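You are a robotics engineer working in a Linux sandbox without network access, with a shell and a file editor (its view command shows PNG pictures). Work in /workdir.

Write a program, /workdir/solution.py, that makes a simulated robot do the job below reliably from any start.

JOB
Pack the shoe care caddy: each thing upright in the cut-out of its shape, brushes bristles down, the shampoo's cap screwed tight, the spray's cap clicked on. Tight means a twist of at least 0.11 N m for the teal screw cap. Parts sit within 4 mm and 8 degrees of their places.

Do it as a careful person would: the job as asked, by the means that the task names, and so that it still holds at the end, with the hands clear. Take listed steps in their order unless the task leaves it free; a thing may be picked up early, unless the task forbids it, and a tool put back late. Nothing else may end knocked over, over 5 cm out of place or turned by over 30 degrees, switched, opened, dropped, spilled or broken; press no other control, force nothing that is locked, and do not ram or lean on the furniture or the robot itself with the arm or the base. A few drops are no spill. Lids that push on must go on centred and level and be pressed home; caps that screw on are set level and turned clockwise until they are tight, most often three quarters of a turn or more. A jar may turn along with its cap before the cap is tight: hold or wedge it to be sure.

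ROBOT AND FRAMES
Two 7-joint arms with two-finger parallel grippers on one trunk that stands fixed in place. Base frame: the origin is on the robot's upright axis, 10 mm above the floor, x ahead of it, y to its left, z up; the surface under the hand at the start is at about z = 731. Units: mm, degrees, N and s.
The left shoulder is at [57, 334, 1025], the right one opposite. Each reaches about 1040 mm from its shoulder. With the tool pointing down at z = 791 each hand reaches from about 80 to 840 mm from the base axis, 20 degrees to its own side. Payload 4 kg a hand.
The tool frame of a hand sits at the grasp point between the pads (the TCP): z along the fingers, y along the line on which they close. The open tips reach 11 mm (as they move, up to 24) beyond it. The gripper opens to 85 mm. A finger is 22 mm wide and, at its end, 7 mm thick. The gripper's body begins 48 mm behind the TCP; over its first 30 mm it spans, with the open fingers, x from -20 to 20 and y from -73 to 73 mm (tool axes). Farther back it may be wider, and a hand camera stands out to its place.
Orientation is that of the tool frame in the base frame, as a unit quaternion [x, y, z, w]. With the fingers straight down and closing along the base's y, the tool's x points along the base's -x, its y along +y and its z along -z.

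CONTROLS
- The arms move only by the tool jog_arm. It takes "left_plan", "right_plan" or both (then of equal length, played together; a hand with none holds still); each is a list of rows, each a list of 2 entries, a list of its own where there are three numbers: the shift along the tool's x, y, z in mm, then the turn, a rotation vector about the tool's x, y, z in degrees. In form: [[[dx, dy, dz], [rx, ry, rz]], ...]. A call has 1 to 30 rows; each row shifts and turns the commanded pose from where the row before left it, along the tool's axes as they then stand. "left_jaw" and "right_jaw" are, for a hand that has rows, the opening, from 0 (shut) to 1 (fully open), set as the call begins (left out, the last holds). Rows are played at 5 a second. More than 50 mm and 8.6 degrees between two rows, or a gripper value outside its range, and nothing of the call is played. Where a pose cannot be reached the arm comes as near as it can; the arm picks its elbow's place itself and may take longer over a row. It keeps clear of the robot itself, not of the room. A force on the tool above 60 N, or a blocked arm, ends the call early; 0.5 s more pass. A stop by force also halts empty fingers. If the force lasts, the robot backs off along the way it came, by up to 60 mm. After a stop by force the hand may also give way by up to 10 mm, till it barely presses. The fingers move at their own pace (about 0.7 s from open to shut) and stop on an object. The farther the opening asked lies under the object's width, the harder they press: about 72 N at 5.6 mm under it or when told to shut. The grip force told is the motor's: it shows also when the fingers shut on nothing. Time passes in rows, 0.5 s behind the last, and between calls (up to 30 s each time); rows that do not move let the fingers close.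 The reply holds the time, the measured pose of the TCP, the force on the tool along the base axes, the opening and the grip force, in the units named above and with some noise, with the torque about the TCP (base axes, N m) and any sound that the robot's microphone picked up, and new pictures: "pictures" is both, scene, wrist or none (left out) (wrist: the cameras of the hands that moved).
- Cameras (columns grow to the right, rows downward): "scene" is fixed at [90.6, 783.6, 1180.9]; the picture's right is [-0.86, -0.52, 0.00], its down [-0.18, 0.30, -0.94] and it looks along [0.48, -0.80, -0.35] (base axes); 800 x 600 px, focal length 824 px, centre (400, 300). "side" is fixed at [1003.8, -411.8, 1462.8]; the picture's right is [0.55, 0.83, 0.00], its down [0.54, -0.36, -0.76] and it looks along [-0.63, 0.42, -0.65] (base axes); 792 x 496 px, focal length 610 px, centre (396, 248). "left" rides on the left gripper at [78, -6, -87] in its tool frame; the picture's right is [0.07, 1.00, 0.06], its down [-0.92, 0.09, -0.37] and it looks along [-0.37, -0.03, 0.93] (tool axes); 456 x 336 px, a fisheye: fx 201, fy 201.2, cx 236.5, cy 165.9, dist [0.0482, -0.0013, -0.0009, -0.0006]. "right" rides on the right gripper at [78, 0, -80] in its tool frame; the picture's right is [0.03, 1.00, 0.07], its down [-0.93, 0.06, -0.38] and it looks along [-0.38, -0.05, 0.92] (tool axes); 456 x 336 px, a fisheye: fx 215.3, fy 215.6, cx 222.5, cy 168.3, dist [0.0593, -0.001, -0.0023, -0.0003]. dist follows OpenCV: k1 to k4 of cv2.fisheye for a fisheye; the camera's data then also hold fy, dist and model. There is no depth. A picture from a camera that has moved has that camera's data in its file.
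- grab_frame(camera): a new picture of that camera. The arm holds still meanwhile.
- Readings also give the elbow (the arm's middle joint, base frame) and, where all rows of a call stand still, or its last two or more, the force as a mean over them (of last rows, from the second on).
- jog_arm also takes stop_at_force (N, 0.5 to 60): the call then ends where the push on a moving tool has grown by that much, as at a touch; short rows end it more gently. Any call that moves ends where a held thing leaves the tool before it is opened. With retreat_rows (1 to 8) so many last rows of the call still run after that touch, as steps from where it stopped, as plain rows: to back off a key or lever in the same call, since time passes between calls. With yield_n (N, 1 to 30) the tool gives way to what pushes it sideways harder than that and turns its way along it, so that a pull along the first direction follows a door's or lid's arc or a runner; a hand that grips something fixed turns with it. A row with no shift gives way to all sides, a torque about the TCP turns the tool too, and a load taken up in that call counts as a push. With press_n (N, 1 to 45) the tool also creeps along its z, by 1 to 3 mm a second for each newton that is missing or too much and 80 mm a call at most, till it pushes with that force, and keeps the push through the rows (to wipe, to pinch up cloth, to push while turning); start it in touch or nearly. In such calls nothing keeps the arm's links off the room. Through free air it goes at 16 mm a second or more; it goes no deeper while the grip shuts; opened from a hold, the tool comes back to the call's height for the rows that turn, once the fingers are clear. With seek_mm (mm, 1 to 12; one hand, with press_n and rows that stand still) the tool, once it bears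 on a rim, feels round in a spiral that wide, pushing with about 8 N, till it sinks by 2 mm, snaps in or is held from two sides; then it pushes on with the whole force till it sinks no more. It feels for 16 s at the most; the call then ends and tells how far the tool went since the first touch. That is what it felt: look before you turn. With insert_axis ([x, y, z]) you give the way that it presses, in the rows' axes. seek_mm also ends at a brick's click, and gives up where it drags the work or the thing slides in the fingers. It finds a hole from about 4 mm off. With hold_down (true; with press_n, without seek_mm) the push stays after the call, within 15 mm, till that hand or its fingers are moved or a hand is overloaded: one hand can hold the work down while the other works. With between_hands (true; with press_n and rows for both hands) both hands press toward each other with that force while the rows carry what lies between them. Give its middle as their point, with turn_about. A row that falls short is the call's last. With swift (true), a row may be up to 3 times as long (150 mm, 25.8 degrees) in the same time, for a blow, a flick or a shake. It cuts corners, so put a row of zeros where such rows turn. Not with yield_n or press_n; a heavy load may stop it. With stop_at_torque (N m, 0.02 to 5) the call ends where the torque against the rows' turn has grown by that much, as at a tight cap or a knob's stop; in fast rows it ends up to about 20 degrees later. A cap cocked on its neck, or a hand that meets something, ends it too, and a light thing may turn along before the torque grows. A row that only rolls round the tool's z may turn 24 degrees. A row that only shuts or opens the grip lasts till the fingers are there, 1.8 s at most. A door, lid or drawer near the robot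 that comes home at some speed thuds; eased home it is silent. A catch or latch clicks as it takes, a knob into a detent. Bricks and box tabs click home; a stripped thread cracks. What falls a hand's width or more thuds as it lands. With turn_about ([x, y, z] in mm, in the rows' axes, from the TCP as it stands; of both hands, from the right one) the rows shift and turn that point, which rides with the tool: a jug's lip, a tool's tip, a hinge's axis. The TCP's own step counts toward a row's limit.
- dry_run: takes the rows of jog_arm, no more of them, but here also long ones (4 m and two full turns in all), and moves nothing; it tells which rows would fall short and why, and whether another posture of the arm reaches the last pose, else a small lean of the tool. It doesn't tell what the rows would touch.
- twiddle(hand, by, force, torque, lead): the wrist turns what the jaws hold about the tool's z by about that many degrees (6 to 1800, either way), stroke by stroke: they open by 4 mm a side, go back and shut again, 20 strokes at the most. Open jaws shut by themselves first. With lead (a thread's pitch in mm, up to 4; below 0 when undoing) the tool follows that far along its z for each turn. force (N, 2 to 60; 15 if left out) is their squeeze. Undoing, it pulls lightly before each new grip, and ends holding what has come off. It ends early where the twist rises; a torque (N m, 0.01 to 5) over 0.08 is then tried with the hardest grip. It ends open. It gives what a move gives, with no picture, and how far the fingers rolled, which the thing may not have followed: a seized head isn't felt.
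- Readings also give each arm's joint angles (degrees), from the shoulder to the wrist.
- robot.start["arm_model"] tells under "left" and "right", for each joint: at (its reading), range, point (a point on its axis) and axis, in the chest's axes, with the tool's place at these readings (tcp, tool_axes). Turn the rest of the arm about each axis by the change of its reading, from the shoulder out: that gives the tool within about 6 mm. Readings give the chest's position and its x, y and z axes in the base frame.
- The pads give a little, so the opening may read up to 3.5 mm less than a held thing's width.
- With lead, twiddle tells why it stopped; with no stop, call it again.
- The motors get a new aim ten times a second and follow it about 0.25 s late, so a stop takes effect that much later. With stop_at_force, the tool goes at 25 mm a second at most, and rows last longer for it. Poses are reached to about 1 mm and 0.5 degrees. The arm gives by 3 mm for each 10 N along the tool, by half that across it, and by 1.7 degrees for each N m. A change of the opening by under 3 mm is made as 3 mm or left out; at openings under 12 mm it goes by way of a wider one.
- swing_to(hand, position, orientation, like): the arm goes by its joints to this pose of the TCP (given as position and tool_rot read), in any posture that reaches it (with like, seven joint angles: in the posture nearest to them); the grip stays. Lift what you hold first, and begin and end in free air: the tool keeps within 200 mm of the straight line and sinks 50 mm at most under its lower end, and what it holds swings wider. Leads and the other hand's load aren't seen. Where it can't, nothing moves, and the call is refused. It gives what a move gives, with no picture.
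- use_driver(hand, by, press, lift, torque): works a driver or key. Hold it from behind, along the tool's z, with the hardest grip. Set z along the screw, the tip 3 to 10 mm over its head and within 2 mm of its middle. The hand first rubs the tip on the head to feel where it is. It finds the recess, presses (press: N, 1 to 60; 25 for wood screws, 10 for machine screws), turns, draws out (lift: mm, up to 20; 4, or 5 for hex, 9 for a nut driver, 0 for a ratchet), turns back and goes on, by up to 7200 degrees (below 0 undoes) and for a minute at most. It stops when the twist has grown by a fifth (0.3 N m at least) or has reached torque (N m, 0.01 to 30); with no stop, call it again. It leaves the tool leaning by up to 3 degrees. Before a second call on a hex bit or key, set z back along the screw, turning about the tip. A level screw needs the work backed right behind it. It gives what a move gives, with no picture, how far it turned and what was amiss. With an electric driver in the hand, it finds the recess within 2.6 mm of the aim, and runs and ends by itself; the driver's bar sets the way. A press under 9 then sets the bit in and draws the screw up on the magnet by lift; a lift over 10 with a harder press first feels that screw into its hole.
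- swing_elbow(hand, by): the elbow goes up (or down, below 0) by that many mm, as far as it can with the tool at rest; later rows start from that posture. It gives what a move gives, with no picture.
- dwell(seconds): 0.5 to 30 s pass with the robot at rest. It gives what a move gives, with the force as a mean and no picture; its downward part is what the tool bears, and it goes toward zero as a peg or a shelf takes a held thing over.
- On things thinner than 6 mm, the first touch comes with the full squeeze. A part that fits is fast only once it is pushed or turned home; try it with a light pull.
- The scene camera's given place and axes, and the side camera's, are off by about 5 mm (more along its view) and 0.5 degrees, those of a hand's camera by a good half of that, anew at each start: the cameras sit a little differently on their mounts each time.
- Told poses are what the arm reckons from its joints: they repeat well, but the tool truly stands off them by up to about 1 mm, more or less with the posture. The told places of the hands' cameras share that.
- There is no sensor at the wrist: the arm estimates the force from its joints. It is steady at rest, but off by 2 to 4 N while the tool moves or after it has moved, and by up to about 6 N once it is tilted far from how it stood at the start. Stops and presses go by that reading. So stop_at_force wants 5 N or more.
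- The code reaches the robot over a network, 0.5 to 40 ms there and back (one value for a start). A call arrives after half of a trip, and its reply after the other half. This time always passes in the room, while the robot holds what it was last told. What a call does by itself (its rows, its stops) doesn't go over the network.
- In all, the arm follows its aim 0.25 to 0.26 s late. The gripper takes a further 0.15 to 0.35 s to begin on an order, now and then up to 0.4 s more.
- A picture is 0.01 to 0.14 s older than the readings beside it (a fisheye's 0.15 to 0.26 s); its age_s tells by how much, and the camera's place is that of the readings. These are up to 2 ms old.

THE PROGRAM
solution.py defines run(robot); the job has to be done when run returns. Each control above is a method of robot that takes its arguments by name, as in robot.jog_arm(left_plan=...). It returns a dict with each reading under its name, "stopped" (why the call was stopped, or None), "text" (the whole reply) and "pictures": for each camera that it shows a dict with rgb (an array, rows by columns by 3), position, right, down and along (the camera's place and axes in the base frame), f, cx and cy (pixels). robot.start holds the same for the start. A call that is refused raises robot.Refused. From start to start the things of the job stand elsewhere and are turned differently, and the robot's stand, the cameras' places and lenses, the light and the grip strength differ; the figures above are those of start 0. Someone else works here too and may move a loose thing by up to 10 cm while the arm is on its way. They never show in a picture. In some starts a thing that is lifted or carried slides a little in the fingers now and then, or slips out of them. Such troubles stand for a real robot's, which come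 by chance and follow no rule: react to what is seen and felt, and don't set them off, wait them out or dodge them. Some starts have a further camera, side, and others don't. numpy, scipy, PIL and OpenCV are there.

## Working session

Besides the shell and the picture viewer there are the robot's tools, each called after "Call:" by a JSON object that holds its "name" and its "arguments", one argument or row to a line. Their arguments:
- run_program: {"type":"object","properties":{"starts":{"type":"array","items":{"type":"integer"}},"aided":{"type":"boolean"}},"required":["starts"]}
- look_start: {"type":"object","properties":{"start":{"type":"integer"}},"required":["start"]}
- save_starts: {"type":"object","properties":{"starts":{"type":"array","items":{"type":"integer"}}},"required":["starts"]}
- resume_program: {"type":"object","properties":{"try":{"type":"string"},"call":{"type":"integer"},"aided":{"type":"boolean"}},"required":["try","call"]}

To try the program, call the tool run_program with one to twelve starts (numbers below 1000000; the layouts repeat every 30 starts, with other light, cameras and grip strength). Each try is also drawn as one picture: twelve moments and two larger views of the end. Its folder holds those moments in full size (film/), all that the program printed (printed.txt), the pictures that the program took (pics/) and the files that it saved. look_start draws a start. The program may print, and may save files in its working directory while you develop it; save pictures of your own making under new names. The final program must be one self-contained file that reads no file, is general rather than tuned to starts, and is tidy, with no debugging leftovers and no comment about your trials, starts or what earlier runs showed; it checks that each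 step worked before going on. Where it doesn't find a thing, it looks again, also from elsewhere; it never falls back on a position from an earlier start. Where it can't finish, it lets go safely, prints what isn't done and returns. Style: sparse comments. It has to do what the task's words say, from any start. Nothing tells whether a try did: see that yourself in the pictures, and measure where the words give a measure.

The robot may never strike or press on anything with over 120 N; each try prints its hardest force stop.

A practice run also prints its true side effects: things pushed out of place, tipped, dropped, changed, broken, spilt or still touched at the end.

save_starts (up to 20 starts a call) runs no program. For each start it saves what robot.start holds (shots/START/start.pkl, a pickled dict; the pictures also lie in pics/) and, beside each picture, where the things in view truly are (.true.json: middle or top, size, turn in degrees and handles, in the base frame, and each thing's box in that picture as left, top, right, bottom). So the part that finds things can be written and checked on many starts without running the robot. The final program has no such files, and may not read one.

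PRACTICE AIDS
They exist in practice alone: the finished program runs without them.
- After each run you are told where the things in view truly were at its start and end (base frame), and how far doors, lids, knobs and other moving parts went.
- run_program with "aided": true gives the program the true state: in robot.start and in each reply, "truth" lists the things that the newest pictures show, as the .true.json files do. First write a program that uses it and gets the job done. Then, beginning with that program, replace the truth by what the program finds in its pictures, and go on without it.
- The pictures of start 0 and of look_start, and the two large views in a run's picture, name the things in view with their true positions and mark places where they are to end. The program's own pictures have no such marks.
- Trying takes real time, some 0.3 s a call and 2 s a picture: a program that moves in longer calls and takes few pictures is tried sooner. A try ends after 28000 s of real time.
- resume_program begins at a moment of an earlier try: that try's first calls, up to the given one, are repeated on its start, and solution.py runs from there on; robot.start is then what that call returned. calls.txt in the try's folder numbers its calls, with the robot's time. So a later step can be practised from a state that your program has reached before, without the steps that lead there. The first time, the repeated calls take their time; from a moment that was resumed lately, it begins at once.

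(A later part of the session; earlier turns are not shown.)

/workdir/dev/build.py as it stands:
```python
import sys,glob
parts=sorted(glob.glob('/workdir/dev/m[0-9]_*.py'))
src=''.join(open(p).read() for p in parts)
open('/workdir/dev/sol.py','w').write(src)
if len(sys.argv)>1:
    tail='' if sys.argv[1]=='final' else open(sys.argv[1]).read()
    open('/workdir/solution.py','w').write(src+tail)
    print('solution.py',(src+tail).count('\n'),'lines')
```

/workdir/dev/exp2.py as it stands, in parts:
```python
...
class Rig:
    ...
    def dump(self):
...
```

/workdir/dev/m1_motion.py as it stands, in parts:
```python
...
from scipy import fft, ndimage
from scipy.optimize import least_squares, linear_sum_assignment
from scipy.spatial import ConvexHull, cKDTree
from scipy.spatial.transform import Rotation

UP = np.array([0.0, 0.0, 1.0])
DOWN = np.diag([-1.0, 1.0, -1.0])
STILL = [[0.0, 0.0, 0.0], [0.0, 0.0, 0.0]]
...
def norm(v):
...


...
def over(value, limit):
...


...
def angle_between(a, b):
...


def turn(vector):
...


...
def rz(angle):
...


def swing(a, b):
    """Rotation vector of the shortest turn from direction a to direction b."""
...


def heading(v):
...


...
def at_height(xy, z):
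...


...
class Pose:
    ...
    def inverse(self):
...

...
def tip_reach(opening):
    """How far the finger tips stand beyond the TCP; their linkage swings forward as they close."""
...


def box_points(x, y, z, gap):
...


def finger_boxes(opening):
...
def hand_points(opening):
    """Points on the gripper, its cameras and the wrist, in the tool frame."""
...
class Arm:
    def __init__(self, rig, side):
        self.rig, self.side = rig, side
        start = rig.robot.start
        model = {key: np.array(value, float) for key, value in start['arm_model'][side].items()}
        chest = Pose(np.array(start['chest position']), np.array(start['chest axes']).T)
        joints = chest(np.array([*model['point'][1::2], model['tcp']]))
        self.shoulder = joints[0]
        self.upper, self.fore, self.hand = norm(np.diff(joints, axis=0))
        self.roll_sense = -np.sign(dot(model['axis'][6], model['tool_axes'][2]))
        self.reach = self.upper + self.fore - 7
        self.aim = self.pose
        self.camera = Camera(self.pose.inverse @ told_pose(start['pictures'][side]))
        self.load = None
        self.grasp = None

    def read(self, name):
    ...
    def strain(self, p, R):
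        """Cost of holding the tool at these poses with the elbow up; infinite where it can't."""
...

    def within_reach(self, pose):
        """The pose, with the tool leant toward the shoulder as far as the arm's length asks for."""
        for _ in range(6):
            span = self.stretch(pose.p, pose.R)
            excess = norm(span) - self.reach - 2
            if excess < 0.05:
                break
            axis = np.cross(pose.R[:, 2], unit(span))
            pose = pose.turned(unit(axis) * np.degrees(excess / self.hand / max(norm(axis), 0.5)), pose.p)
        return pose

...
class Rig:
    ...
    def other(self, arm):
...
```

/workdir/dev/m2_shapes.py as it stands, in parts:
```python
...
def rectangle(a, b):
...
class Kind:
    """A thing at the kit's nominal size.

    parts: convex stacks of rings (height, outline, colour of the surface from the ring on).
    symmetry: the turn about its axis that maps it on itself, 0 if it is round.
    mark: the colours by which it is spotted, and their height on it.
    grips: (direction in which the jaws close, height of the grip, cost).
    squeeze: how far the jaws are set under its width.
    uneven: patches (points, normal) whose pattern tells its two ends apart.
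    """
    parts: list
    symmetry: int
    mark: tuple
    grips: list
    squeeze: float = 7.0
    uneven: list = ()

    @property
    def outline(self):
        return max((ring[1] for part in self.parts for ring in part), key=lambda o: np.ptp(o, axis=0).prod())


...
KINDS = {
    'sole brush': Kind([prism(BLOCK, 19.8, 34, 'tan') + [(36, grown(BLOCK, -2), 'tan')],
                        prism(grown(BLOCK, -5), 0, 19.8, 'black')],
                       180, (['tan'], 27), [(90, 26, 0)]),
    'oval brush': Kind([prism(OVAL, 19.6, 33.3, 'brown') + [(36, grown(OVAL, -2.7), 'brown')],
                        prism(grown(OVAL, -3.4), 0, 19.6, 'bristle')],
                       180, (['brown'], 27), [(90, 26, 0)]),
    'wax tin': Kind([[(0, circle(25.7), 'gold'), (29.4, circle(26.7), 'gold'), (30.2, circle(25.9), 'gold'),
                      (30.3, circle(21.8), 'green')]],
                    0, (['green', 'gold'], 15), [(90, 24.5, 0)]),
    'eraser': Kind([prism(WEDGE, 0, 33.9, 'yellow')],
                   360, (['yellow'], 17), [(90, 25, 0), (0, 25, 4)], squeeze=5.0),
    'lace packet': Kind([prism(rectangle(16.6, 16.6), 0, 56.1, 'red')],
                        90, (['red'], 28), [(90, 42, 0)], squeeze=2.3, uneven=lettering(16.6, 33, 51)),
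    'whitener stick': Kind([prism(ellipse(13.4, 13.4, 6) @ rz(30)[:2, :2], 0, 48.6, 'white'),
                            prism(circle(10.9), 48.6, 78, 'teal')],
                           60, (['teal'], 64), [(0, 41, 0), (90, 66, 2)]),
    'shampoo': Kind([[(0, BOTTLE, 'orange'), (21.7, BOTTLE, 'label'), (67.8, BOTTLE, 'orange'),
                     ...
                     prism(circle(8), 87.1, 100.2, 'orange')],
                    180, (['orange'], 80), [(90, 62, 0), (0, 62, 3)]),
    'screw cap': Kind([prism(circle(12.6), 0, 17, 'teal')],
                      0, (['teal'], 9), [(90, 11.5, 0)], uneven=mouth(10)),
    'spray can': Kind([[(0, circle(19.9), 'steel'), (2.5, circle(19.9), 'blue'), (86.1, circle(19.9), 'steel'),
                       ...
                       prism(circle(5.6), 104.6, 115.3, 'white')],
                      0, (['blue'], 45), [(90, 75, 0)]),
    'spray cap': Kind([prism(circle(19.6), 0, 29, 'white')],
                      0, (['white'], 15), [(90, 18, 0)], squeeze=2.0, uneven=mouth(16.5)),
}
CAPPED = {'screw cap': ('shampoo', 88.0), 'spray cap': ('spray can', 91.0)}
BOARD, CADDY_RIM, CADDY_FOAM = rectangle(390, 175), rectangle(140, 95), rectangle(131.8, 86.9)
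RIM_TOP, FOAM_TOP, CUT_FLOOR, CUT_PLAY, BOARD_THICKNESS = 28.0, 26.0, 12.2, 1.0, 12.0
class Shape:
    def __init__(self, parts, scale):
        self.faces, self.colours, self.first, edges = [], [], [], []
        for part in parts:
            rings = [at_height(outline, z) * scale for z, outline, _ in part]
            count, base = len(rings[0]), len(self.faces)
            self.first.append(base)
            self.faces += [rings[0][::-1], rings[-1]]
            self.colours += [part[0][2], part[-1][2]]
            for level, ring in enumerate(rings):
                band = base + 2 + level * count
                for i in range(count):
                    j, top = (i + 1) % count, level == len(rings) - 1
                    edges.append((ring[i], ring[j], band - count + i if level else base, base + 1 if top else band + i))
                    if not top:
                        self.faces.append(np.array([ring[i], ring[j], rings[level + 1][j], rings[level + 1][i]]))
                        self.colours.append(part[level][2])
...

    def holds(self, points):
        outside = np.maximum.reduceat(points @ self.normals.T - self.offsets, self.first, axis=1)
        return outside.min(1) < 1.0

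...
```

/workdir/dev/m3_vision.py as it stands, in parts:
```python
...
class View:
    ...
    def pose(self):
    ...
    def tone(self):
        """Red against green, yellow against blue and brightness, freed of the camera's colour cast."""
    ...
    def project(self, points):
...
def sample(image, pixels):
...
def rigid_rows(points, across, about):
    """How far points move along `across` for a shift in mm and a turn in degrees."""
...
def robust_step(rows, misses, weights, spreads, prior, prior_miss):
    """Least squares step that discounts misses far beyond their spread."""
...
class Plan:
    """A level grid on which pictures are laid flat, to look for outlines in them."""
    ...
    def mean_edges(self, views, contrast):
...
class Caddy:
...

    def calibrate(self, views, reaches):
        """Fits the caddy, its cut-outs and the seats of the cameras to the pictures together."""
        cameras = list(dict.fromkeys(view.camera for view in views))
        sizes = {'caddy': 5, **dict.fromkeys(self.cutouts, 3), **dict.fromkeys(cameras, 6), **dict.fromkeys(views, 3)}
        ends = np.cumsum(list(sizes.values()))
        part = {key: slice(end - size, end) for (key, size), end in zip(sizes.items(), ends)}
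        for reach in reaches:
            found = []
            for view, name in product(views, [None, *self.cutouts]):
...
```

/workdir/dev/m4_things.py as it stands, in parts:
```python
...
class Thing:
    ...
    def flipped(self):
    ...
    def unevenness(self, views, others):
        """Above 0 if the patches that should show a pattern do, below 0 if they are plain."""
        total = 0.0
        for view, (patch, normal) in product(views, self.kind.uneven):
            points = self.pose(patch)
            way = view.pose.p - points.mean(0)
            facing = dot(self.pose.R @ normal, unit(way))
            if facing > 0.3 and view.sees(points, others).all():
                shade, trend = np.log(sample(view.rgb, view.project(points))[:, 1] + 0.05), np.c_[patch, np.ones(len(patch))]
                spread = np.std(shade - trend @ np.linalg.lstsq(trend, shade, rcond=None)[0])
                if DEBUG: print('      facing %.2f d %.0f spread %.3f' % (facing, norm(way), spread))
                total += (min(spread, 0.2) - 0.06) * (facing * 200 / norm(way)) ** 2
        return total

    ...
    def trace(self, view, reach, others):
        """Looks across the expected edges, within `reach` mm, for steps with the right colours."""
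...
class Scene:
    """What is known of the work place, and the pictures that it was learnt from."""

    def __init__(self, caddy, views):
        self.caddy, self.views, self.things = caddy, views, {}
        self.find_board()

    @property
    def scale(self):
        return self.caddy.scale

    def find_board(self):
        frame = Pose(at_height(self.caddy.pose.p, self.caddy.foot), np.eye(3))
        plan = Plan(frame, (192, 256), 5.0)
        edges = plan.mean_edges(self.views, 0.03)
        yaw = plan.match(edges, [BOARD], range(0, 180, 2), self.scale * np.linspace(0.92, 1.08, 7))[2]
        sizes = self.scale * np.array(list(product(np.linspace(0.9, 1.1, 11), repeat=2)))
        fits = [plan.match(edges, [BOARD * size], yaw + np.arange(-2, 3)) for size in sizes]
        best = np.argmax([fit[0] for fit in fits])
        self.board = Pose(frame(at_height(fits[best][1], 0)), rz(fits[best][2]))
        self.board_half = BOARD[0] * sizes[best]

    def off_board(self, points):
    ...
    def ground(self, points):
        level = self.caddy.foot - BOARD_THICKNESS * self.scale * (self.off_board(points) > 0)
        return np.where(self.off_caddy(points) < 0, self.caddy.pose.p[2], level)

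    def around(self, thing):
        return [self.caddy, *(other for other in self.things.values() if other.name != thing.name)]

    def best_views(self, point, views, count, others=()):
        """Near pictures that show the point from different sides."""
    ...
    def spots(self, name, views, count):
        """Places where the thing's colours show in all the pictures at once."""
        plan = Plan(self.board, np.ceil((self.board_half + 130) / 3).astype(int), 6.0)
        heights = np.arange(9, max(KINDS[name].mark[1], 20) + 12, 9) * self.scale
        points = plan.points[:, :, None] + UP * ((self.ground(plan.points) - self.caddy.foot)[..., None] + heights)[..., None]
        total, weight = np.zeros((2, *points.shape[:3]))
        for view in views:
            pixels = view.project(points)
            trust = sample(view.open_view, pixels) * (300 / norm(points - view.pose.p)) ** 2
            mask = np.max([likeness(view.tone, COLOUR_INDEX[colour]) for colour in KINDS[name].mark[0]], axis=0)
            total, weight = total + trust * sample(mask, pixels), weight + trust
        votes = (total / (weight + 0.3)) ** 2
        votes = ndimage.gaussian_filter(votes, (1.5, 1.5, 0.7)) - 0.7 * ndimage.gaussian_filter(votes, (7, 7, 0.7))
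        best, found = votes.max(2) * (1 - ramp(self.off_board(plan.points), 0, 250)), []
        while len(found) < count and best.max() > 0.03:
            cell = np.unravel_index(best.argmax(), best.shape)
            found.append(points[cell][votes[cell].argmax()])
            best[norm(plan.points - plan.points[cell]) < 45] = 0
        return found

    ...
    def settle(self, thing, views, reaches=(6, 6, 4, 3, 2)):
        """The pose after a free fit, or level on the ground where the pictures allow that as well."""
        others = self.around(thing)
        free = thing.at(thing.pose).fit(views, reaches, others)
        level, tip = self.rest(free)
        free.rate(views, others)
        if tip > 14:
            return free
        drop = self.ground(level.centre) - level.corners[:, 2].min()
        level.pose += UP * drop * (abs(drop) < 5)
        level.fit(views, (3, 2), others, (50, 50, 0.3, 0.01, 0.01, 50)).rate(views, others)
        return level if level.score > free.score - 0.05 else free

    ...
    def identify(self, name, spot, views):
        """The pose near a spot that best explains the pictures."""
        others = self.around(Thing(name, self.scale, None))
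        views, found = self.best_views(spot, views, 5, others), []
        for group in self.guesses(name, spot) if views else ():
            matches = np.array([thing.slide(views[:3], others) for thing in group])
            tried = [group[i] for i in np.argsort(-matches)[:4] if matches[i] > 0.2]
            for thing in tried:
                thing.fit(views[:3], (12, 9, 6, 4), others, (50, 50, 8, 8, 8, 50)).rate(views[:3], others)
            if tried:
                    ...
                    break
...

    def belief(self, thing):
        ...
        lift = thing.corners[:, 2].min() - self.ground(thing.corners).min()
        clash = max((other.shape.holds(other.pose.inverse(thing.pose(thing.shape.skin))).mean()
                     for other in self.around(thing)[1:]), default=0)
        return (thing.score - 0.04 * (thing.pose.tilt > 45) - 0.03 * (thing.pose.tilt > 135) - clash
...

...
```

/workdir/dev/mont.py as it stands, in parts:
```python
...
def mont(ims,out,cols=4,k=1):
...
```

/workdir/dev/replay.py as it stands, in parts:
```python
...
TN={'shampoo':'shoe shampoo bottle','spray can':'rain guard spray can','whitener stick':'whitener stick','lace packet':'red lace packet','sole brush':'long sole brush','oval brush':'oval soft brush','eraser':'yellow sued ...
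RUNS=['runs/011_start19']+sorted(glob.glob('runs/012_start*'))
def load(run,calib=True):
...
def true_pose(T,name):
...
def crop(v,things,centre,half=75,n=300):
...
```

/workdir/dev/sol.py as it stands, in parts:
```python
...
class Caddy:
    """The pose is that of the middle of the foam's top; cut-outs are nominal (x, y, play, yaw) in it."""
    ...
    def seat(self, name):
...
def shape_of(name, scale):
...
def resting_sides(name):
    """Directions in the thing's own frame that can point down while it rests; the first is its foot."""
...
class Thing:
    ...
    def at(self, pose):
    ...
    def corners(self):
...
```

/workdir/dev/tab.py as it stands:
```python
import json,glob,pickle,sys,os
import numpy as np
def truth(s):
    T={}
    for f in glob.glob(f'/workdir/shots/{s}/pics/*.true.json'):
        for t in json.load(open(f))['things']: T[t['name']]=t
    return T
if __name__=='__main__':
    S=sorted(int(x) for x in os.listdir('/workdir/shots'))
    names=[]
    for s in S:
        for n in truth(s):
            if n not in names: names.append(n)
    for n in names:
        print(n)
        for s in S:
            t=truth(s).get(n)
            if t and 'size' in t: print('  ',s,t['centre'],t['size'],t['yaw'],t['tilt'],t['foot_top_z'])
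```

```bash
cd /workdir && export OMP_NUM_THREADS=1 OPENBLAS_NUM_THREADS=1 && python - <<'E'
p='dev/m1_motion.py'; s=open(p).read()
s=s.replace("UP = np.array([0.0, 0.0, 1.0])\n","AHEAD, LEFT, UP = np.eye(3)\n")
s=s.replace("from scipy.optimize import least_squares, linear_sum_assignment\n","")
s=s.replace('''        self.load = None
        self.grasp = None
''','''        self.hold = None
''')
open(p,'w').write(s)

p='dev/m2_shapes.py'; s=open(p).read()
s=s.replace("180, (['tan'], 27), [(90, 26, 0)])","180, (['tan'], 27), [(LEFT, (0, 0, 26), 0), (UP, (22, 0, 18), 2), (-UP, (22, 0, 18), 2)])")
s=s.replace("180, (['brown'], 27), [(90, 26, 0)])","180, (['brown'], 27), [(LEFT, (0, 0, 26), 0), (UP, (22, 0, 18), 2), (-UP, (22, 0, 18), 2)])")
s=s.replace("[(90, 24.5, 0)]","[(LEFT, (0, 0, 24.5), 0), (LEFT, (0, 0, 14), 2)]")
s=s.replace("[(90, 25, 0), (0, 25, 4)], squeeze=5.0)","\n                   [(LEFT, (0, 0, 25), 0), (-LEFT, (0, 0, 25), 0), (UP, (0, 0, 17), 2), (-UP, (0, 0, 17), 2)], squeeze=5.0)").replace("17), \n","17),\n")
s=s.replace("[(90, 42, 0)], squeeze=2.3, uneven","[(LEFT, (0, 0, 42), 0), (LEFT, (0, 0, 26), 1.5)],\n                        squeeze=2.3, uneven")
s=s.replace("[(0, 41, 0), (90, 66, 2)]","[(AHEAD, (0, 0, 41), 0), (LEFT, (0, 0, 66), 3), (LEFT, (0, 0, 36), 4)]")
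s=s.replace("[(90, 62, 0), (0, 62, 3)]","[(LEFT, (0, 0, 62), 0), (AHEAD, (0, 0, 62), 4), (LEFT, (0, 0, 42), 2)]")
s=s.replace("[(90, 11.5, 0)]","[(LEFT, (0, 0, 11.5), 0), (LEFT, (0, 0, 7), 2)]")
s=s.replace("[(90, 75, 0)]","[(LEFT, (0, 0, 75), 0), (LEFT, (0, 0, 50), 2)]")
s=s.replace("[(90, 18, 0)], squeeze=2.0,","[(LEFT, (0, 0, 18), 0), (LEFT, (0, 0, 12), 2)],\n                      squeeze=2.0,")
s=s.replace('''        self.faces, self.colours, self.first, edges = [], [], [], []
''','''        self.faces, self.colours, self.first, self.solids, edges = [], [], [], [], []
''')
s=s.replace('''            self.first.append(base)
''','''            self.first.append(base)
            self.solids.append(np.concatenate(rings))
''')
s=s.replace("grips: (direction in which the jaws close, height of the grip, cost).","grips: (direction in which the jaws close, point between the pads, cost).")
s=s.replace('''    def holds(self, points):
        outside = np.maximum.reduceat(points @ self.normals.T - self.offsets, self.first, axis=1)
        return outside.min(1) < 1.0''','''    def holds(self, points, margin):
        outside = np.maximum.reduceat(points @ self.normals.T - self.offsets, self.first, axis=1)
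        return outside.min(1) < margin''')
open(p,'w').write(s)

p='dev/m3_vision.py'; s=open(p).read()
s=s.replace('''    def calibrate(self, views, reaches):''','''    def refit(self, views, reaches, others, filled):
        """Fits the pose alone; gives the share of the edges that bear it out."""
        for reach in reaches:
            found = [self.trace(view, name, reach, others) for view in views for name in [None, *self.cutouts]
                     if name not in filled]
            points, across, misses, weights, span = map(np.concatenate, zip(*found))
            rows = rigid_rows(points, across, self.pose.p)[:, [0, 1, 2, 5]]
            step = robust_step(rows, misses, weights, span * max(0.3, reach / 5), np.eye(4), np.zeros(4))
            self.pose = Pose(self.pose.p + step[:3], rz(step[3]) @ self.pose.R)
        return weights[np.abs(misses) < 0.5 * span + 0.2].sum() / max(weights.sum(), 40)

    def calibrate(self, views, reaches):''')
open(p,'w').write(s)

p='dev/m4_things.py'; s=open(p).read()
s=s.replace("                if DEBUG: print('      facing %.2f d %.0f spread %.3f' % (facing, norm(way), spread))\n","")
s=s.replace("other.shape.holds(other.pose.inverse(thing.pose(thing.shape.skin))).mean()","other.shape.holds(other.pose.inverse(thing.pose(thing.shape.skin)), 1).mean()")
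s=s.replace('''    def __init__(self, caddy, views):
        self.caddy, self.views, self.things = caddy, views, {}
        self.find_board()
''','''    def __init__(self, caddy, views):
        self.caddy, self.things, self.clutter = caddy, {}, np.zeros((0, 3))
        self.find_board(views)
''').replace('''"""What is known of the work place, and the pictures that it was learnt from."""''','''"""What is known of the work place."""''')
s=s.replace("def find_board(self):","def find_board(self, views):").replace("plan.mean_edges(self.views, 0.03)","plan.mean_edges(views, 0.03)")
s=s.replace("level = self.caddy.foot - BOARD_THICKNESS","level = self.board.p[2] - BOARD_THICKNESS")
s=s.replace('''        points = plan.points[:, :, None] + UP * ((self.ground(plan.points) - self.caddy.foot)[..., None] + heights)[..., None]
''','''        points = at_height(plan.points, self.ground(plan.points))[:, :, None] + UP * heights[:, None]
''')
s=s.replace('''    def around(self, thing):
        return [self.caddy, *(other for other in self.things.values() if other.name != thing.name)]
''','''    def around(self, name):
        return [self.caddy, *(other for other in self.things.values() if other.name != name)]

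    def find_clutter(self, views):
        """Points beside the board that look colourful in nearly every picture."""
        points = Plan(self.board, np.ceil((self.board_half + 230) / 4).astype(int), 8.0).points
        points = (points[self.off_board(points) > 12][:, None] + UP * np.arange(0, 320, 10.0)[:, None]).reshape(-1, 3)
        colourful, plain = np.zeros((2, len(points)))
        for view in views:
            mask = (norm(view.tone[..., :2]) > 0.075).astype(np.float32)
            for thing in self.things.values():
                outline = cv2.convexHull(view.project(thing.corners).round().astype(np.int32))
                cv2.polylines(cv2.fillConvexPoly(mask, outline, 0), [outline], True, 0, 5)
            pixels = view.project(points)
            seen, shown = sample(view.open_view, pixels), sample(mask, pixels)
            colourful, plain = colourful + seen * shown, plain + seen * (1 - shown)
            points, colourful, plain = (values[plain < 2.5] for values in (points, colourful, plain))
        self.clutter = points[colourful > 3.5 + 4 * plain]
''')
s=s.replace("others = self.around(thing)\n","others = self.around(thing.name)\n").replace("self.around(Thing(name, self.scale, None))","self.around(name)").replace("self.around(thing)[1:]","self.around(thing.name)[1:]")
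open(p,'w').write(s)
E
cat > dev/t_scene.py <<'E'
# builds scenes from the survey recordings and caches them
from replay import *
out={}
for run in RUNS[int(sys.argv[1])::2]:
    views,cad,T,s=load(run)
    sc=Scene(cad,views[:18])
    for name in KINDS:
        c=np.array(T[TN[name]]['centre'],float); k=KINDS[name]
        if T[TN[name]]['tilt']<45: c[2]=cad.foot+k.mark[1]*s
        else: c=min(sc.spots(name,views[:18],8),key=lambda p:norm(p-c))
        th=sc.identify(name,c,views); V=sc.best_views(c,views,6)
        if k.uneven and th.flipped.unevenness(V,[cad])>th.unevenness(V,[cad]) and th.pose.tilt>45 or name=='eraser' and th.pose.tilt>100: th=th.flipped
        sc.things[name]=th
    t=time.time(); sc.find_clutter(views); print(run,len(sc.clutter),'%.1fs'%(time.time()-t),flush=True)
    pickle.dump(dict(cad=(cad.pose.p,cad.pose.R,cad.scale,cad.cutouts),board=(sc.board.p,sc.board.R,sc.board_half),clutter=sc.clutter,things={n:(t.pose.p,t.pose.R) for n,t in sc.things.items()}),open('dev/scenes/%s.pkl'%run.split('start')[1],'wb'))
E
mkdir -p dev/scenes; python dev/build.py; (python dev/t_scene.py 0 & python dev/t_scene.py 1; wait)
```

```text
runs/012_start100 10791 0.6s
runs/011_start19 7509 0.5s
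runs/012_start107 11491 0.5s
runs/012_start101 11661 0.5s
runs/012_start110 12173 0.6s
runs/012_start109 10638 0.5s
runs/012_start116 11626 0.6s
runs/012_start113 10460 0.6s
runs/012_start91 8419 0.6s
runs/012_start119 10537 0.6s
runs/012_start98 10171 0.6s
runs/012_start96 10060 0.6s
```

```bash
cd /workdir && cat > dev/m5_plan.py <<'E'


# ---------------------------------------------------------------- planning

JAW_ROOM = 14.0
MOST_LEAN = 58.0
EXTRA_STEP = 4.0
# Sideways margin, upward margin, and the cost of coming that near.
MARGINS = np.array([(2, 1.5, np.inf), (4, 2.3, 3), (10, 2.8, 1), (20, 3.2, 0.3)])


class Relief:
    """How high the room is at each place, leaving out some things, for each of the margins."""

    def __init__(self, scene, without=()):
        self.scene = scene
        heights = np.full((600, 900), scene.board.p[2] - BOARD_THICKNESS * scene.scale, np.float32)
        clutter = heights.copy()
        np.maximum.at(clutter, self.cells(scene.clutter), scene.clutter[:, 2] + 5)
        solids = [scene.board(at_height(rectangle(*scene.board_half), 0)),
                  scene.caddy.pose(at_height(CADDY_RIM, RIM_TOP - FOAM_TOP) * scene.scale),
                  scene.caddy.pose(at_height(CADDY_FOAM, 0) * scene.scale)]
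        parts = [thing.pose(solid) for name, thing in scene.things.items() if name not in without
                 for solid in thing.shape.solids]
        for solid in solids + sorted(parts, key=lambda part: part[:, 2].max()):
            outline = cv2.convexHull(np.stack(self.cells(solid)[::-1], -1))
            cv2.fillConvexPoly(heights, outline, solid[:, 2].max())
        heights = np.maximum(heights, cv2.dilate(clutter, np.ones((5, 5))))
        self.tops = np.stack([cv2.dilate(heights, cv2.getStructuringElement(cv2.MORPH_ELLIPSE, (int(wide) + 1,) * 2))
                              + np.float32(high) for wide, high, _ in MARGINS], -1)

    @staticmethod
    def cells(points):
        return (np.clip(points[..., 0] / 2 + 0.5, 0, 599).astype(np.int32),
                np.clip(points[..., 1] / 2 + 450.5, 0, 899).astype(np.int32))

    def depths(self, points):
        """How far the deepest of the points lies under the relief, for each of the margins."""
        return (self.tops[self.cells(points)] - points[..., 2:]).max(-2)

    def cost(self, points):
        """Cost of these points' nearness to what is known, and of their reach out over what is not."""
        beyond = self.scene.off_board(points) * (points[..., 2] < self.scene.board.p[2] + 300)
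        return np.where(self.depths(points) > 0, MARGINS[:, 2], 0).sum(-1) + over(beyond.max(-1), 50) / 40

    def free_spots(self, count):
        points = Plan(self.scene.board, np.ceil(self.scene.board_half / 4).astype(int) + 4, 8.0).points
        free = (self.scene.off_board(points) < 0) & (self.depths(points[..., None, :])[..., 0] < 5)
        room, spots = ndimage.distance_transform_edt(free, 8.0), []
        while len(spots) < count and room.max() > 35:
            spots.append(points.reshape(-1, 3)[room.argmax()])
            room[norm(points - spots[-1]) < 70] = 0
        return spots


@dataclass
class Grasp:
    """The tool's pose in the thing's frame."""
    pose: Pose
    width: float
    cost: float


@lru_cache(maxsize=None)
def gripping_hand(width):
    """The hand as it comes down around a thing, with its finger tips also where they are once shut."""
    return np.concatenate([hand_points(width + JAW_ROOM), *(box_points(*box, 8) for box in finger_boxes(width)[:2])])


@lru_cache(maxsize=None)
def grasps_of(name, scale):
    shape, grasps = shape_of(name, scale), []
    for across, point, cost in KINDS[name].grips:
        point = np.array(point) * scale
        width = shape.holds(point + np.arange(-45, 45, 0.1)[:, None] * across, 0).sum() * 0.1
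        square = turn(swing(LEFT, across) if across[1] > -1 else 180 * UP) @ DOWN
        pad = np.array(list(product(np.arange(-9, 10), [width / 2], tip_reach(width) - np.arange(2, 30))))
        for lean, bite in product(range(-180, 180, 15), (8, 4, 0, -4)):
            R = turn(lean * across) @ square
            pose = Pose(point - R[:, 2] * (tip_reach(width) - bite), R)
            touching = pad[shape.holds(pose(pad), 0.3) & shape.holds(pose(pad * [1, -1, 1]), 0.3)]
            contact = norm(np.ptp(touching, axis=0)) if len(touching) else 0
            if contact > 6 and pose.inverse(shape.corners)[:, 2].min() > -35:
                grasps.append(Grasp(pose, width, cost + (8 - bite) / 8 + over(12, contact) / 3))
    return grasps


def placed(points, p, R):
    return p[:, None] + points @ R.transpose(0, 2, 1)


def variants(name, pose):
    """The poses in which a thing looks the same; a round one starts with its y axis level."""
    symmetry = KINDS[name].symmetry
    first = heading(pose.R[2]) if not symmetry and 1 < pose.tilt < 179 else 0
    return [Pose(pose.p, pose.R @ rz(first + angle)) for angle in range(0, 360, symmetry or 15)]


class Planner:
    """Finds the cheapest way of one thing to one of its goals, with stops on the board where needed."""

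    def __init__(self, scene, arms, name, goals=None):
        self.scene, self.arms, self.name = scene, arms, name
        self.grasps, self.relief = grasps_of(name, scene.scale), Relief(scene, [name])
        self.own = np.array([grasp.cost for grasp in self.grasps])
        self.onward, self.next = np.full((len(arms), len(self.grasps)), np.inf), {}
        relief = Relief(scene, [name, CAPPED[name][0]]) if name in CAPPED else self.relief
        for goal in goals:
            self.offer(goal, self.costs(goal, relief, 16), 0)

    def costs(self, pose, relief, easy_lean=35):
        """For each arm, grasp and variant of the thing's pose, the cost of having the hand there."""
        frames = np.array([variant.R for variant in variants(self.name, pose)])
        p = pose.p + np.array([frames @ grasp.pose.p for grasp in self.grasps])
        R = np.array([frames @ grasp.pose.R for grasp in self.grasps])
        lean, slant = angle_between(R[..., 2], -UP), np.abs(angle_between(R[..., 1], UP) - 90)
        costs = np.array([arm.strain(p, R) + arm.strain(p + 30 * UP, R) + arm.crossing(p) for arm in self.arms])
        costs += np.where((lean < MOST_LEAN) & (slant < 31), (lean / easy_lean) ** 2 + (slant / 12) ** 2, np.inf)
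        widths = np.array([grasp.width for grasp in self.grasps])
        for width in set(widths):
            chosen = np.isfinite(costs).any(0) & (widths == width)[:, None]
            if chosen.any():
                costs[:, chosen] += relief.cost(placed(gripping_hand(width), p[chosen], R[chosen]))
        return costs

    def offer(self, pose, costs, further):
        """Makes this pose the next place for the holds that get to the goal cheapest by way of it."""
        total, poses = costs.min(2) + self.own + further, variants(self.name, pose)
        for hold in zip(*np.nonzero(total < self.onward)):
            self.onward[hold], self.next[hold] = total[hold], poses[costs[hold].argmin()]

    def stands(self, lying):
        """Poses in which the thing can be put down on free parts of the board."""
        kind, sides = KINDS[self.name], resting_sides(self.name)
        turns = [rz(yaw) for yaw in range(0, kind.symmetry or 1, 30)]
        if lying and kind.flanks:
            turns += [rz(yaw) @ turn(swing(sides[2 + i], -UP)) for i in kind.flanks for yaw in range(0, 360, 30)]
        for spot, R in product(self.relief.free_spots(12), turns):
            thing = Thing(self.name, self.scene.scale, Pose(spot, R))
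            thing.pose += at_height(spot - thing.centre, spot[2] - thing.corners[:, 2].min())
            if self.scene.off_board(thing.corners).max() < -20 and self.relief.depths(thing.corners + 5 * UP).max() < 0:
                yield thing.pose

    def add_stops(self, start):
        stops = [(pose, self.costs(pose, self.relief)) for pose in self.stands(start.tilt > 45)]
        for _, (pose, costs) in product(range(3), stops):
            detour = (norm(pose.p - start.p) + norm(pose.p - self.scene.caddy.pose.p)) / 400
            self.offer(pose, costs, (costs.min(2) + self.onward).min() + EXTRA_STEP + detour)

    def choose(self, start):
        """Cost, arm, grasp, the variant of the thing's pose that the grasp fits, and where to put it."""
        costs = self.costs(start, self.relief)
        if (costs.min(2) + self.onward).min() > self.onward.min() + EXTRA_STEP:
            self.add_stops(start)
        costs += self.onward[..., None]
        arm, grasp, variant = np.unravel_index(costs.argmin(), costs.shape)
        return Move(costs.min(), self.arms[arm], self.grasps[grasp], variants(self.name, start)[variant],
                    self.next.get((arm, grasp)))


@dataclass
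class Move:
    cost: float
    arm: Arm
    grasp: Grasp
    start: Pose
    end: Pose
E
python - <<'E'
p='/workdir/dev/m1_motion.py'; s=open(p).read()
s=s.replace('''    def within_reach(self, pose):''','''    def crossing(self, p):
        """Cost of working on the other arm's side."""
        beyond = -np.sign(self.shoulder[1]) * p[..., 1]
        return np.where(beyond < 280, over(beyond, 0) / 300, np.inf)

    def within_reach(self, pose):''')
open(p,'w').write(s)
p='/workdir/dev/m2_shapes.py'; s=open(p).read()
s=s.replace('''    uneven: list = ()
''','''    uneven: list = ()
    flanks: tuple = (0,)
''').replace('''tells its two ends apart.
''','''tells its two ends apart.
    flanks: the sides on which it may be laid down.
''')
s=s.replace("(-UP, (22, 0, 18), 2)])","(-UP, (22, 0, 18), 2)],\n                       flanks=())")
s=s.replace("(-UP, (0, 0, 17), 2)], squeeze=5.0)","(-UP, (0, 0, 17), 2)],\n                   squeeze=5.0, flanks=(0, 1, 2))")
s=s.replace("(LEFT, (0, 0, 42), 2)])","(LEFT, (0, 0, 42), 2)],\n                    flanks=(1,))")
open(p,'w').write(s)
E
cat > /workdir/dev/offline.py <<'E'
from replay import *
from tab import truth
class FakeRobot:
    def __init__(s,st): s.start=pickle.load(open(f'shots/{st}/start.pkl','rb'))
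CUT={'shampoo':(-92,52,1,0),'spray can':(-18,52,1,0),'whitener stick':(42,52,1,0),'lace packet':(100,52,1,0),'oval brush':(-78,0,1,0),'eraser':(14,-4,1,0),'sole brush':(-60,-54,1,0),'wax tin':(92,-38,1,0)}
def scene_of(layout):
    f=[g for g in glob.glob('dev/scenes/*.pkl') if int(os.path.basename(g)[:-4])%30==layout]
    sc=Scene.__new__(Scene)
    if f:
        d=pickle.load(open(f[0],'rb')); sc.caddy=Caddy(Pose(*d['cad'][:2]),d['cad'][2]); sc.caddy.cutouts=d['cad'][3]
        sc.board=Pose(*d['board'][:2]); sc.board_half=d['board'][2]; sc.clutter=d['clutter']
        sc.things={n:Thing(n,sc.scale,Pose(*v)) for n,v in d['things'].items()}
    else:
        T=truth(layout); c=T['shoe care caddy']; b=T['care kit work board']; s=(c['size'][0]+c['size'][1])/470; z=c['foot_top_z'][0]
        sc.caddy=Caddy(Pose(np.r_[c['centre'][:2],z+26*s],rz(c['yaw'])),s); sc.caddy.cutouts={k:np.array(v,float) for k,v in CUT.items()}
        sc.board=Pose(np.r_[b['centre'][:2],z],rz(b['yaw'])); sc.board_half=np.array(b['size'][:2])/2; sc.clutter=np.zeros((0,3))
        sc.things={n:Thing(n,s,true_pose(T,n)[0]) for n in KINDS if TN[n] in T}
    return sc,Rig(FakeRobot(layout))
E
cat > /workdir/dev/t_plan.py <<'E'
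from offline import *
ORDER=['eraser','oval brush','sole brush','wax tin','lace packet','whitener stick','shampoo','screw cap','spray can','spray cap']
for L in eval(sys.argv[1]):
    sc,rig=scene_of(L); out=[]; t=time.time()
    for name in ORDER:
        if name not in sc.things: continue
        goal=sc.caddy.seat(name) if name not in CAPPED else sc.caddy.seat(CAPPED[name][0])+UP*CAPPED[name][1]*sc.scale
        txt=name[-5:]
        for k in range(4):
            m=Planner(sc,rig.arms,name,[goal]).choose(sc.things[name].pose)
            if not np.isfinite(m.cost): txt+=' NONE'; sc.things[name].pose=goal; break
            l=lambda P:angle_between((P@m.grasp.pose).R[:,2],-UP)
            txt+=' %s%.1f'%(m.arm.side[0],m.cost)+('(%.0f/%.0f)'%(l(m.start),l(m.end)) if l(m.start)+l(m.end)>1 else '')
            sc.things[name].pose=m.end
            if norm(m.end.p-goal.p)<1: break
        out.append(txt)
    print(L,'%.0fs'%(time.time()-t),' | '.join(out),flush=True)
E
cd /workdir; export OMP_NUM_THREADS=1 OPENBLAS_NUM_THREADS=1; python dev/build.py; (python dev/t_plan.py 'range(0,15)' > /tmp/a & python dev/t_plan.py 'range(15,30)' > /tmp/b; wait); cat /tmp/a /tmp/b
```

```text
0 2s raser l0.0 | brush l0.6 | brush r2.5 | x tin l0.6 | acket r0.0 | stick l0.4 | ampoo l0.0 | w cap l0.2 | y can r0.2 | y cap r0.2
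1 3s raser r2.0 | brush l7.1(30/30) | brush l3.3 | x tin r1.5 | acket r1.3 | stick l0.3 | ampoo NONE | w cap r2.0 | y can r1.1(15/15) | y cap r0.1
2 2s raser r2.2(15/15) | brush r0.1 | brush r3.4(15/15) | x tin r2.5(15/15) | acket r1.1(15/15) | stick r0.6 | ampoo l0.1 | w cap l0.5 | y can r0.0 | y cap r1.1(15/15)
3 1s raser r0.0 | brush l0.0 | brush r1.8 | x tin l3.5(15/15) | acket r0.7 | stick l1.8(15/15) | ampoo l1.3(15/15) | w cap l2.0(15/15) | y can r1.1(15/15) | y cap r1.1(15/15)
4 1s raser l0.6 | brush l1.7(15/15) | brush l6.8(30/30) | x tin l1.3 | acket r1.6(15/15) | stick l0.3 | ampoo l1.7(15/15) | w cap l2.7(15/15) | y can r0.0 | y cap r0.0
5 2s raser l0.1 | brush l0.4 | brush r1.9 | x tin l2.2(15/15) | acket r0.0 | stick l5.6(15/15) | ampoo l0.1 | w cap l0.3 | y can r1.1(15/15) | y cap r1.1(15/15)
6 7s raser l1.6 | brush l1.5 | brush r14.8(45/45) r1.3 | x tin r0.5 | acket r15.6(15/15) r9.4(45/45) l0.6 | stick l1.1 | ampoo l1.3 | w cap l0.1 | y can r0.3 | y cap l0.2
7 2s raser l0.9 | brush l0.6 | brush r3.7 | x tin l1.0 | acket l0.4 | stick l0.3 | ampoo l0.2 | w cap r2.5 | y can r0.0 | y cap r0.0
8 1s raser r0.9 | brush l1.6(15/15) | brush r2.3 | x tin r1.0 | acket r0.0 | stick l4.9(30/30) | ampoo l5.1(15/15) | w cap l2.5(15/15) | y can r1.1(15/15) | y cap r1.1(15/15)
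9 1s raser r0.4 | brush r0.1 | brush r2.1 | x tin r2.6(15/15) | acket r0.0 | stick r0.7 | ampoo r0.2 | w cap r0.6 | y can r0.0 | y cap r0.0
10 13s raser r1.2 | brush l0.0 | brush r2.3 | x tin l1.5 | acket r0.0 | stick r0.9 | ampoo l0.6 | w cap l22.9(21/15) l11.6(45/45) l0.4 | y can r0.0 | y cap r0.0
11 2s raser r1.1 | brush NONE | brush r2.5 | x tin r1.3 | acket r2.2(15/15) | stick l1.9(15/15) | ampoo l1.4(15/15) | w cap l0.4 | y can r1.7(15/15) | y cap r1.4(15/15)
12 2s raser r0.2 | brush l1.8(15/15) | brush r1.3 | x tin r0.6 | acket r1.3(15/15) | stick r4.8(30/30) | ampoo r2.4(15/15) | w cap r2.6(15/15) | y can r1.1(15/15) | y cap r1.1(15/15)
13 1s raser r0.5 | brush r1.7 | brush r2.4 | x tin r1.3 | acket r0.3 | stick l0.5 | ampoo l0.0 | w cap l0.4 | y can r0.0 | y cap l0.5
14 1s raser r0.0 | brush l0.0 | brush r1.8 | x tin r0.3 | acket r0.0 | stick r0.8 | ampoo l0.1 | w cap l0.2 | y can r0.0 | y cap r0.0
15 1s raser r1.4 | brush l0.0 | brush r1.3 | x tin r0.3 | acket r0.2 | stick l1.6(15/15) | ampoo l0.0 | w cap l0.0 | y can r1.1(15/15) | y cap r1.1(15/15)
16 1s raser r1.0 | brush l2.8(15/15) | brush r3.0 | x tin r1.4 | acket r0.0 | stick r3.3(15/15) | ampoo r5.0(30/30) | w cap l2.2(15/15) | y can r1.1(15/15) | y cap r1.4(15/15)
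17 2s raser r1.0 | brush l2.0(15/15) | brush r7.4(30/30) | x tin l0.3 | acket r0.0 | stick l2.8(15/15) | ampoo l9.6(15/15) l4.7(30/30) | w cap l5.2(30/30) | y can r1.1(15/15) | y cap r1.1(15/15)
18 2s raser r6.9(15/15) | brush l0.3 | brush r2.1 | x tin l0.3 | acket r0.3 | stick l0.3 | ampoo r0.1 | w cap l0.4 | y can r0.0 | y cap r0.0
19 4s raser r7.9(15/15) r0.3 | brush l0.7 | brush r2.3 | x tin r3.1(5/15) | acket r0.7 | stick l1.9(15/15) | ampoo r0.3 | w cap l1.2 | y can r0.9 | y cap r6.0(16/30)
20 2s raser r0.5 | brush l6.3(15/15) | brush r2.5(15/15) | x tin r0.5 | acket r0.0 | stick l1.6(15/15) | ampoo l0.0 | w cap l0.5 | y can r0.8 | y cap r1.1(15/15)
21 2s raser r0.2 | brush l5.2 r0.1 | brush r7.3(15/15) | x tin r1.9(15/15) | acket r0.3 | stick l0.4 | ampoo r0.0 | w cap l3.2(15/15) | y can r0.0 | y cap r0.2
22 1s raser r0.9 | brush l2.8(15/15) | brush r2.3 | x tin r1.1 | acket r0.0 | stick r0.3 | ampoo r1.4(15/15) | w cap r2.7(15/15) | y can r0.0 | y cap r1.1(15/15)
23 4s raser r0.3 | brush l0.3 | brush r4.7(15/15) | x tin l2.7(15/15) | acket r16.7(45/45) r1.4 | stick l1.7(15/15) | ampoo l1.1(15/15) | w cap l2.2(15/15) | y can r1.1(15/15) | y cap r1.1(15/15)
24 1s raser r0.6 | brush l0.0 | brush r2.5 | x tin r1.3 | acket r0.0 | stick l1.1 | ampoo l0.0 | w cap l2.2(15/15) | y can r0.1 | y cap r0.1
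25 1s raser r1.9(15/15) | brush r0.5 | brush r3.6(15/15) | x tin l2.2(15/15) | acket r1.1(15/15) | stick l0.5 | ampoo l0.8 | w cap r0.7 | y can r0.0 | y cap r0.0
26 1s raser l2.8(6/15) | brush l1.2 | brush r1.5 | x tin l0.6 | acket r0.1 | stick l1.8(15/15) | ampoo l0.1 | w cap l0.0 | y can r1.1(15/15) | y cap l0.9
27 1s raser r0.0 | brush l0.2 | brush r2.3 | x tin r1.0 | acket r0.0 | stick l1.8(15/15) | ampoo l0.0 | w cap r0.0 | y can r0.0 | y cap r0.0
28 2s raser r1.6(15/15) | brush r1.0 | brush r1.4 | x tin r0.6 | acket r0.0 | stick l0.5 | ampoo l0.0 | w cap l0.2 | y can r0.0 | y cap r0.0
29 6s raser l0.5 | brush l1.7(15/15) | brush l8.6(30/30) | x tin l1.3 | acket r17.2 r9.0(45/45) l0.1 | stick l0.3 | ampoo l5.4(15/15) | w cap l2.4(15/15) | y can r0.1 | y cap r0.1
```

```bash
cd /workdir; export OMP_NUM_THREADS=1 OPENBLAS_NUM_THREADS=1; cat > dev/t_relief.py <<'E'
from offline import *
ims=[]
for L,run,name in ((1,'91','shampoo'),(11,'101','oval brush'),(10,'100','screw cap')):
    sc,rig=scene_of(L); r=Relief(sc); h=r.tops[::-1,::-1,0]-sc.board.p[2]
    im=cv2.applyColorMap(np.clip((h+15)*1.6,0,255).astype(np.uint8),cv2.COLORMAP_TURBO)[40:490,50:850,::-1]
    views,cad,T,s=load('runs/012_start'+run); th=sc.things[name]
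    cs=[crop(v,[th],th.centre,110,225) for v in sc.best_views(th.centre,views,6)]
    while len(cs)<6: cs.append(cs[0]*0)
    ims.append(np.hstack([im,np.vstack([np.hstack(cs[:3]),np.hstack(cs[3:])])]))
    print(L,sc.scale,th.pose.p-UP*sc.board.p[2],th.pose.R.round(2).tolist(),sc.off_board(th.centre))
mont(ims,'viz/a.png',1)
E
python dev/t_relief.py
```

```text
1 0.92043219173236 [697.27 231.93  12.67] [[-0.0, 0.36, 0.93], [-0.0, 0.93, -0.36], [-1.0, -0.0, -0.0]] 38.55909869417084
11 0.9685075641275006 [637.32 355.77   3.53] [[1.0, 0.0, 0.08], [-0.08, 0.0, 1.0], [0.0, -1.0, 0.0]] 21.74145584922536
10 0.9694598703972869 [699.28 -28.08   0.62] [[-0.0, -0.11, 0.99], [0.0, -0.99, -0.11], [1.0, -0.0, 0.0]] 22.816796727003606
```

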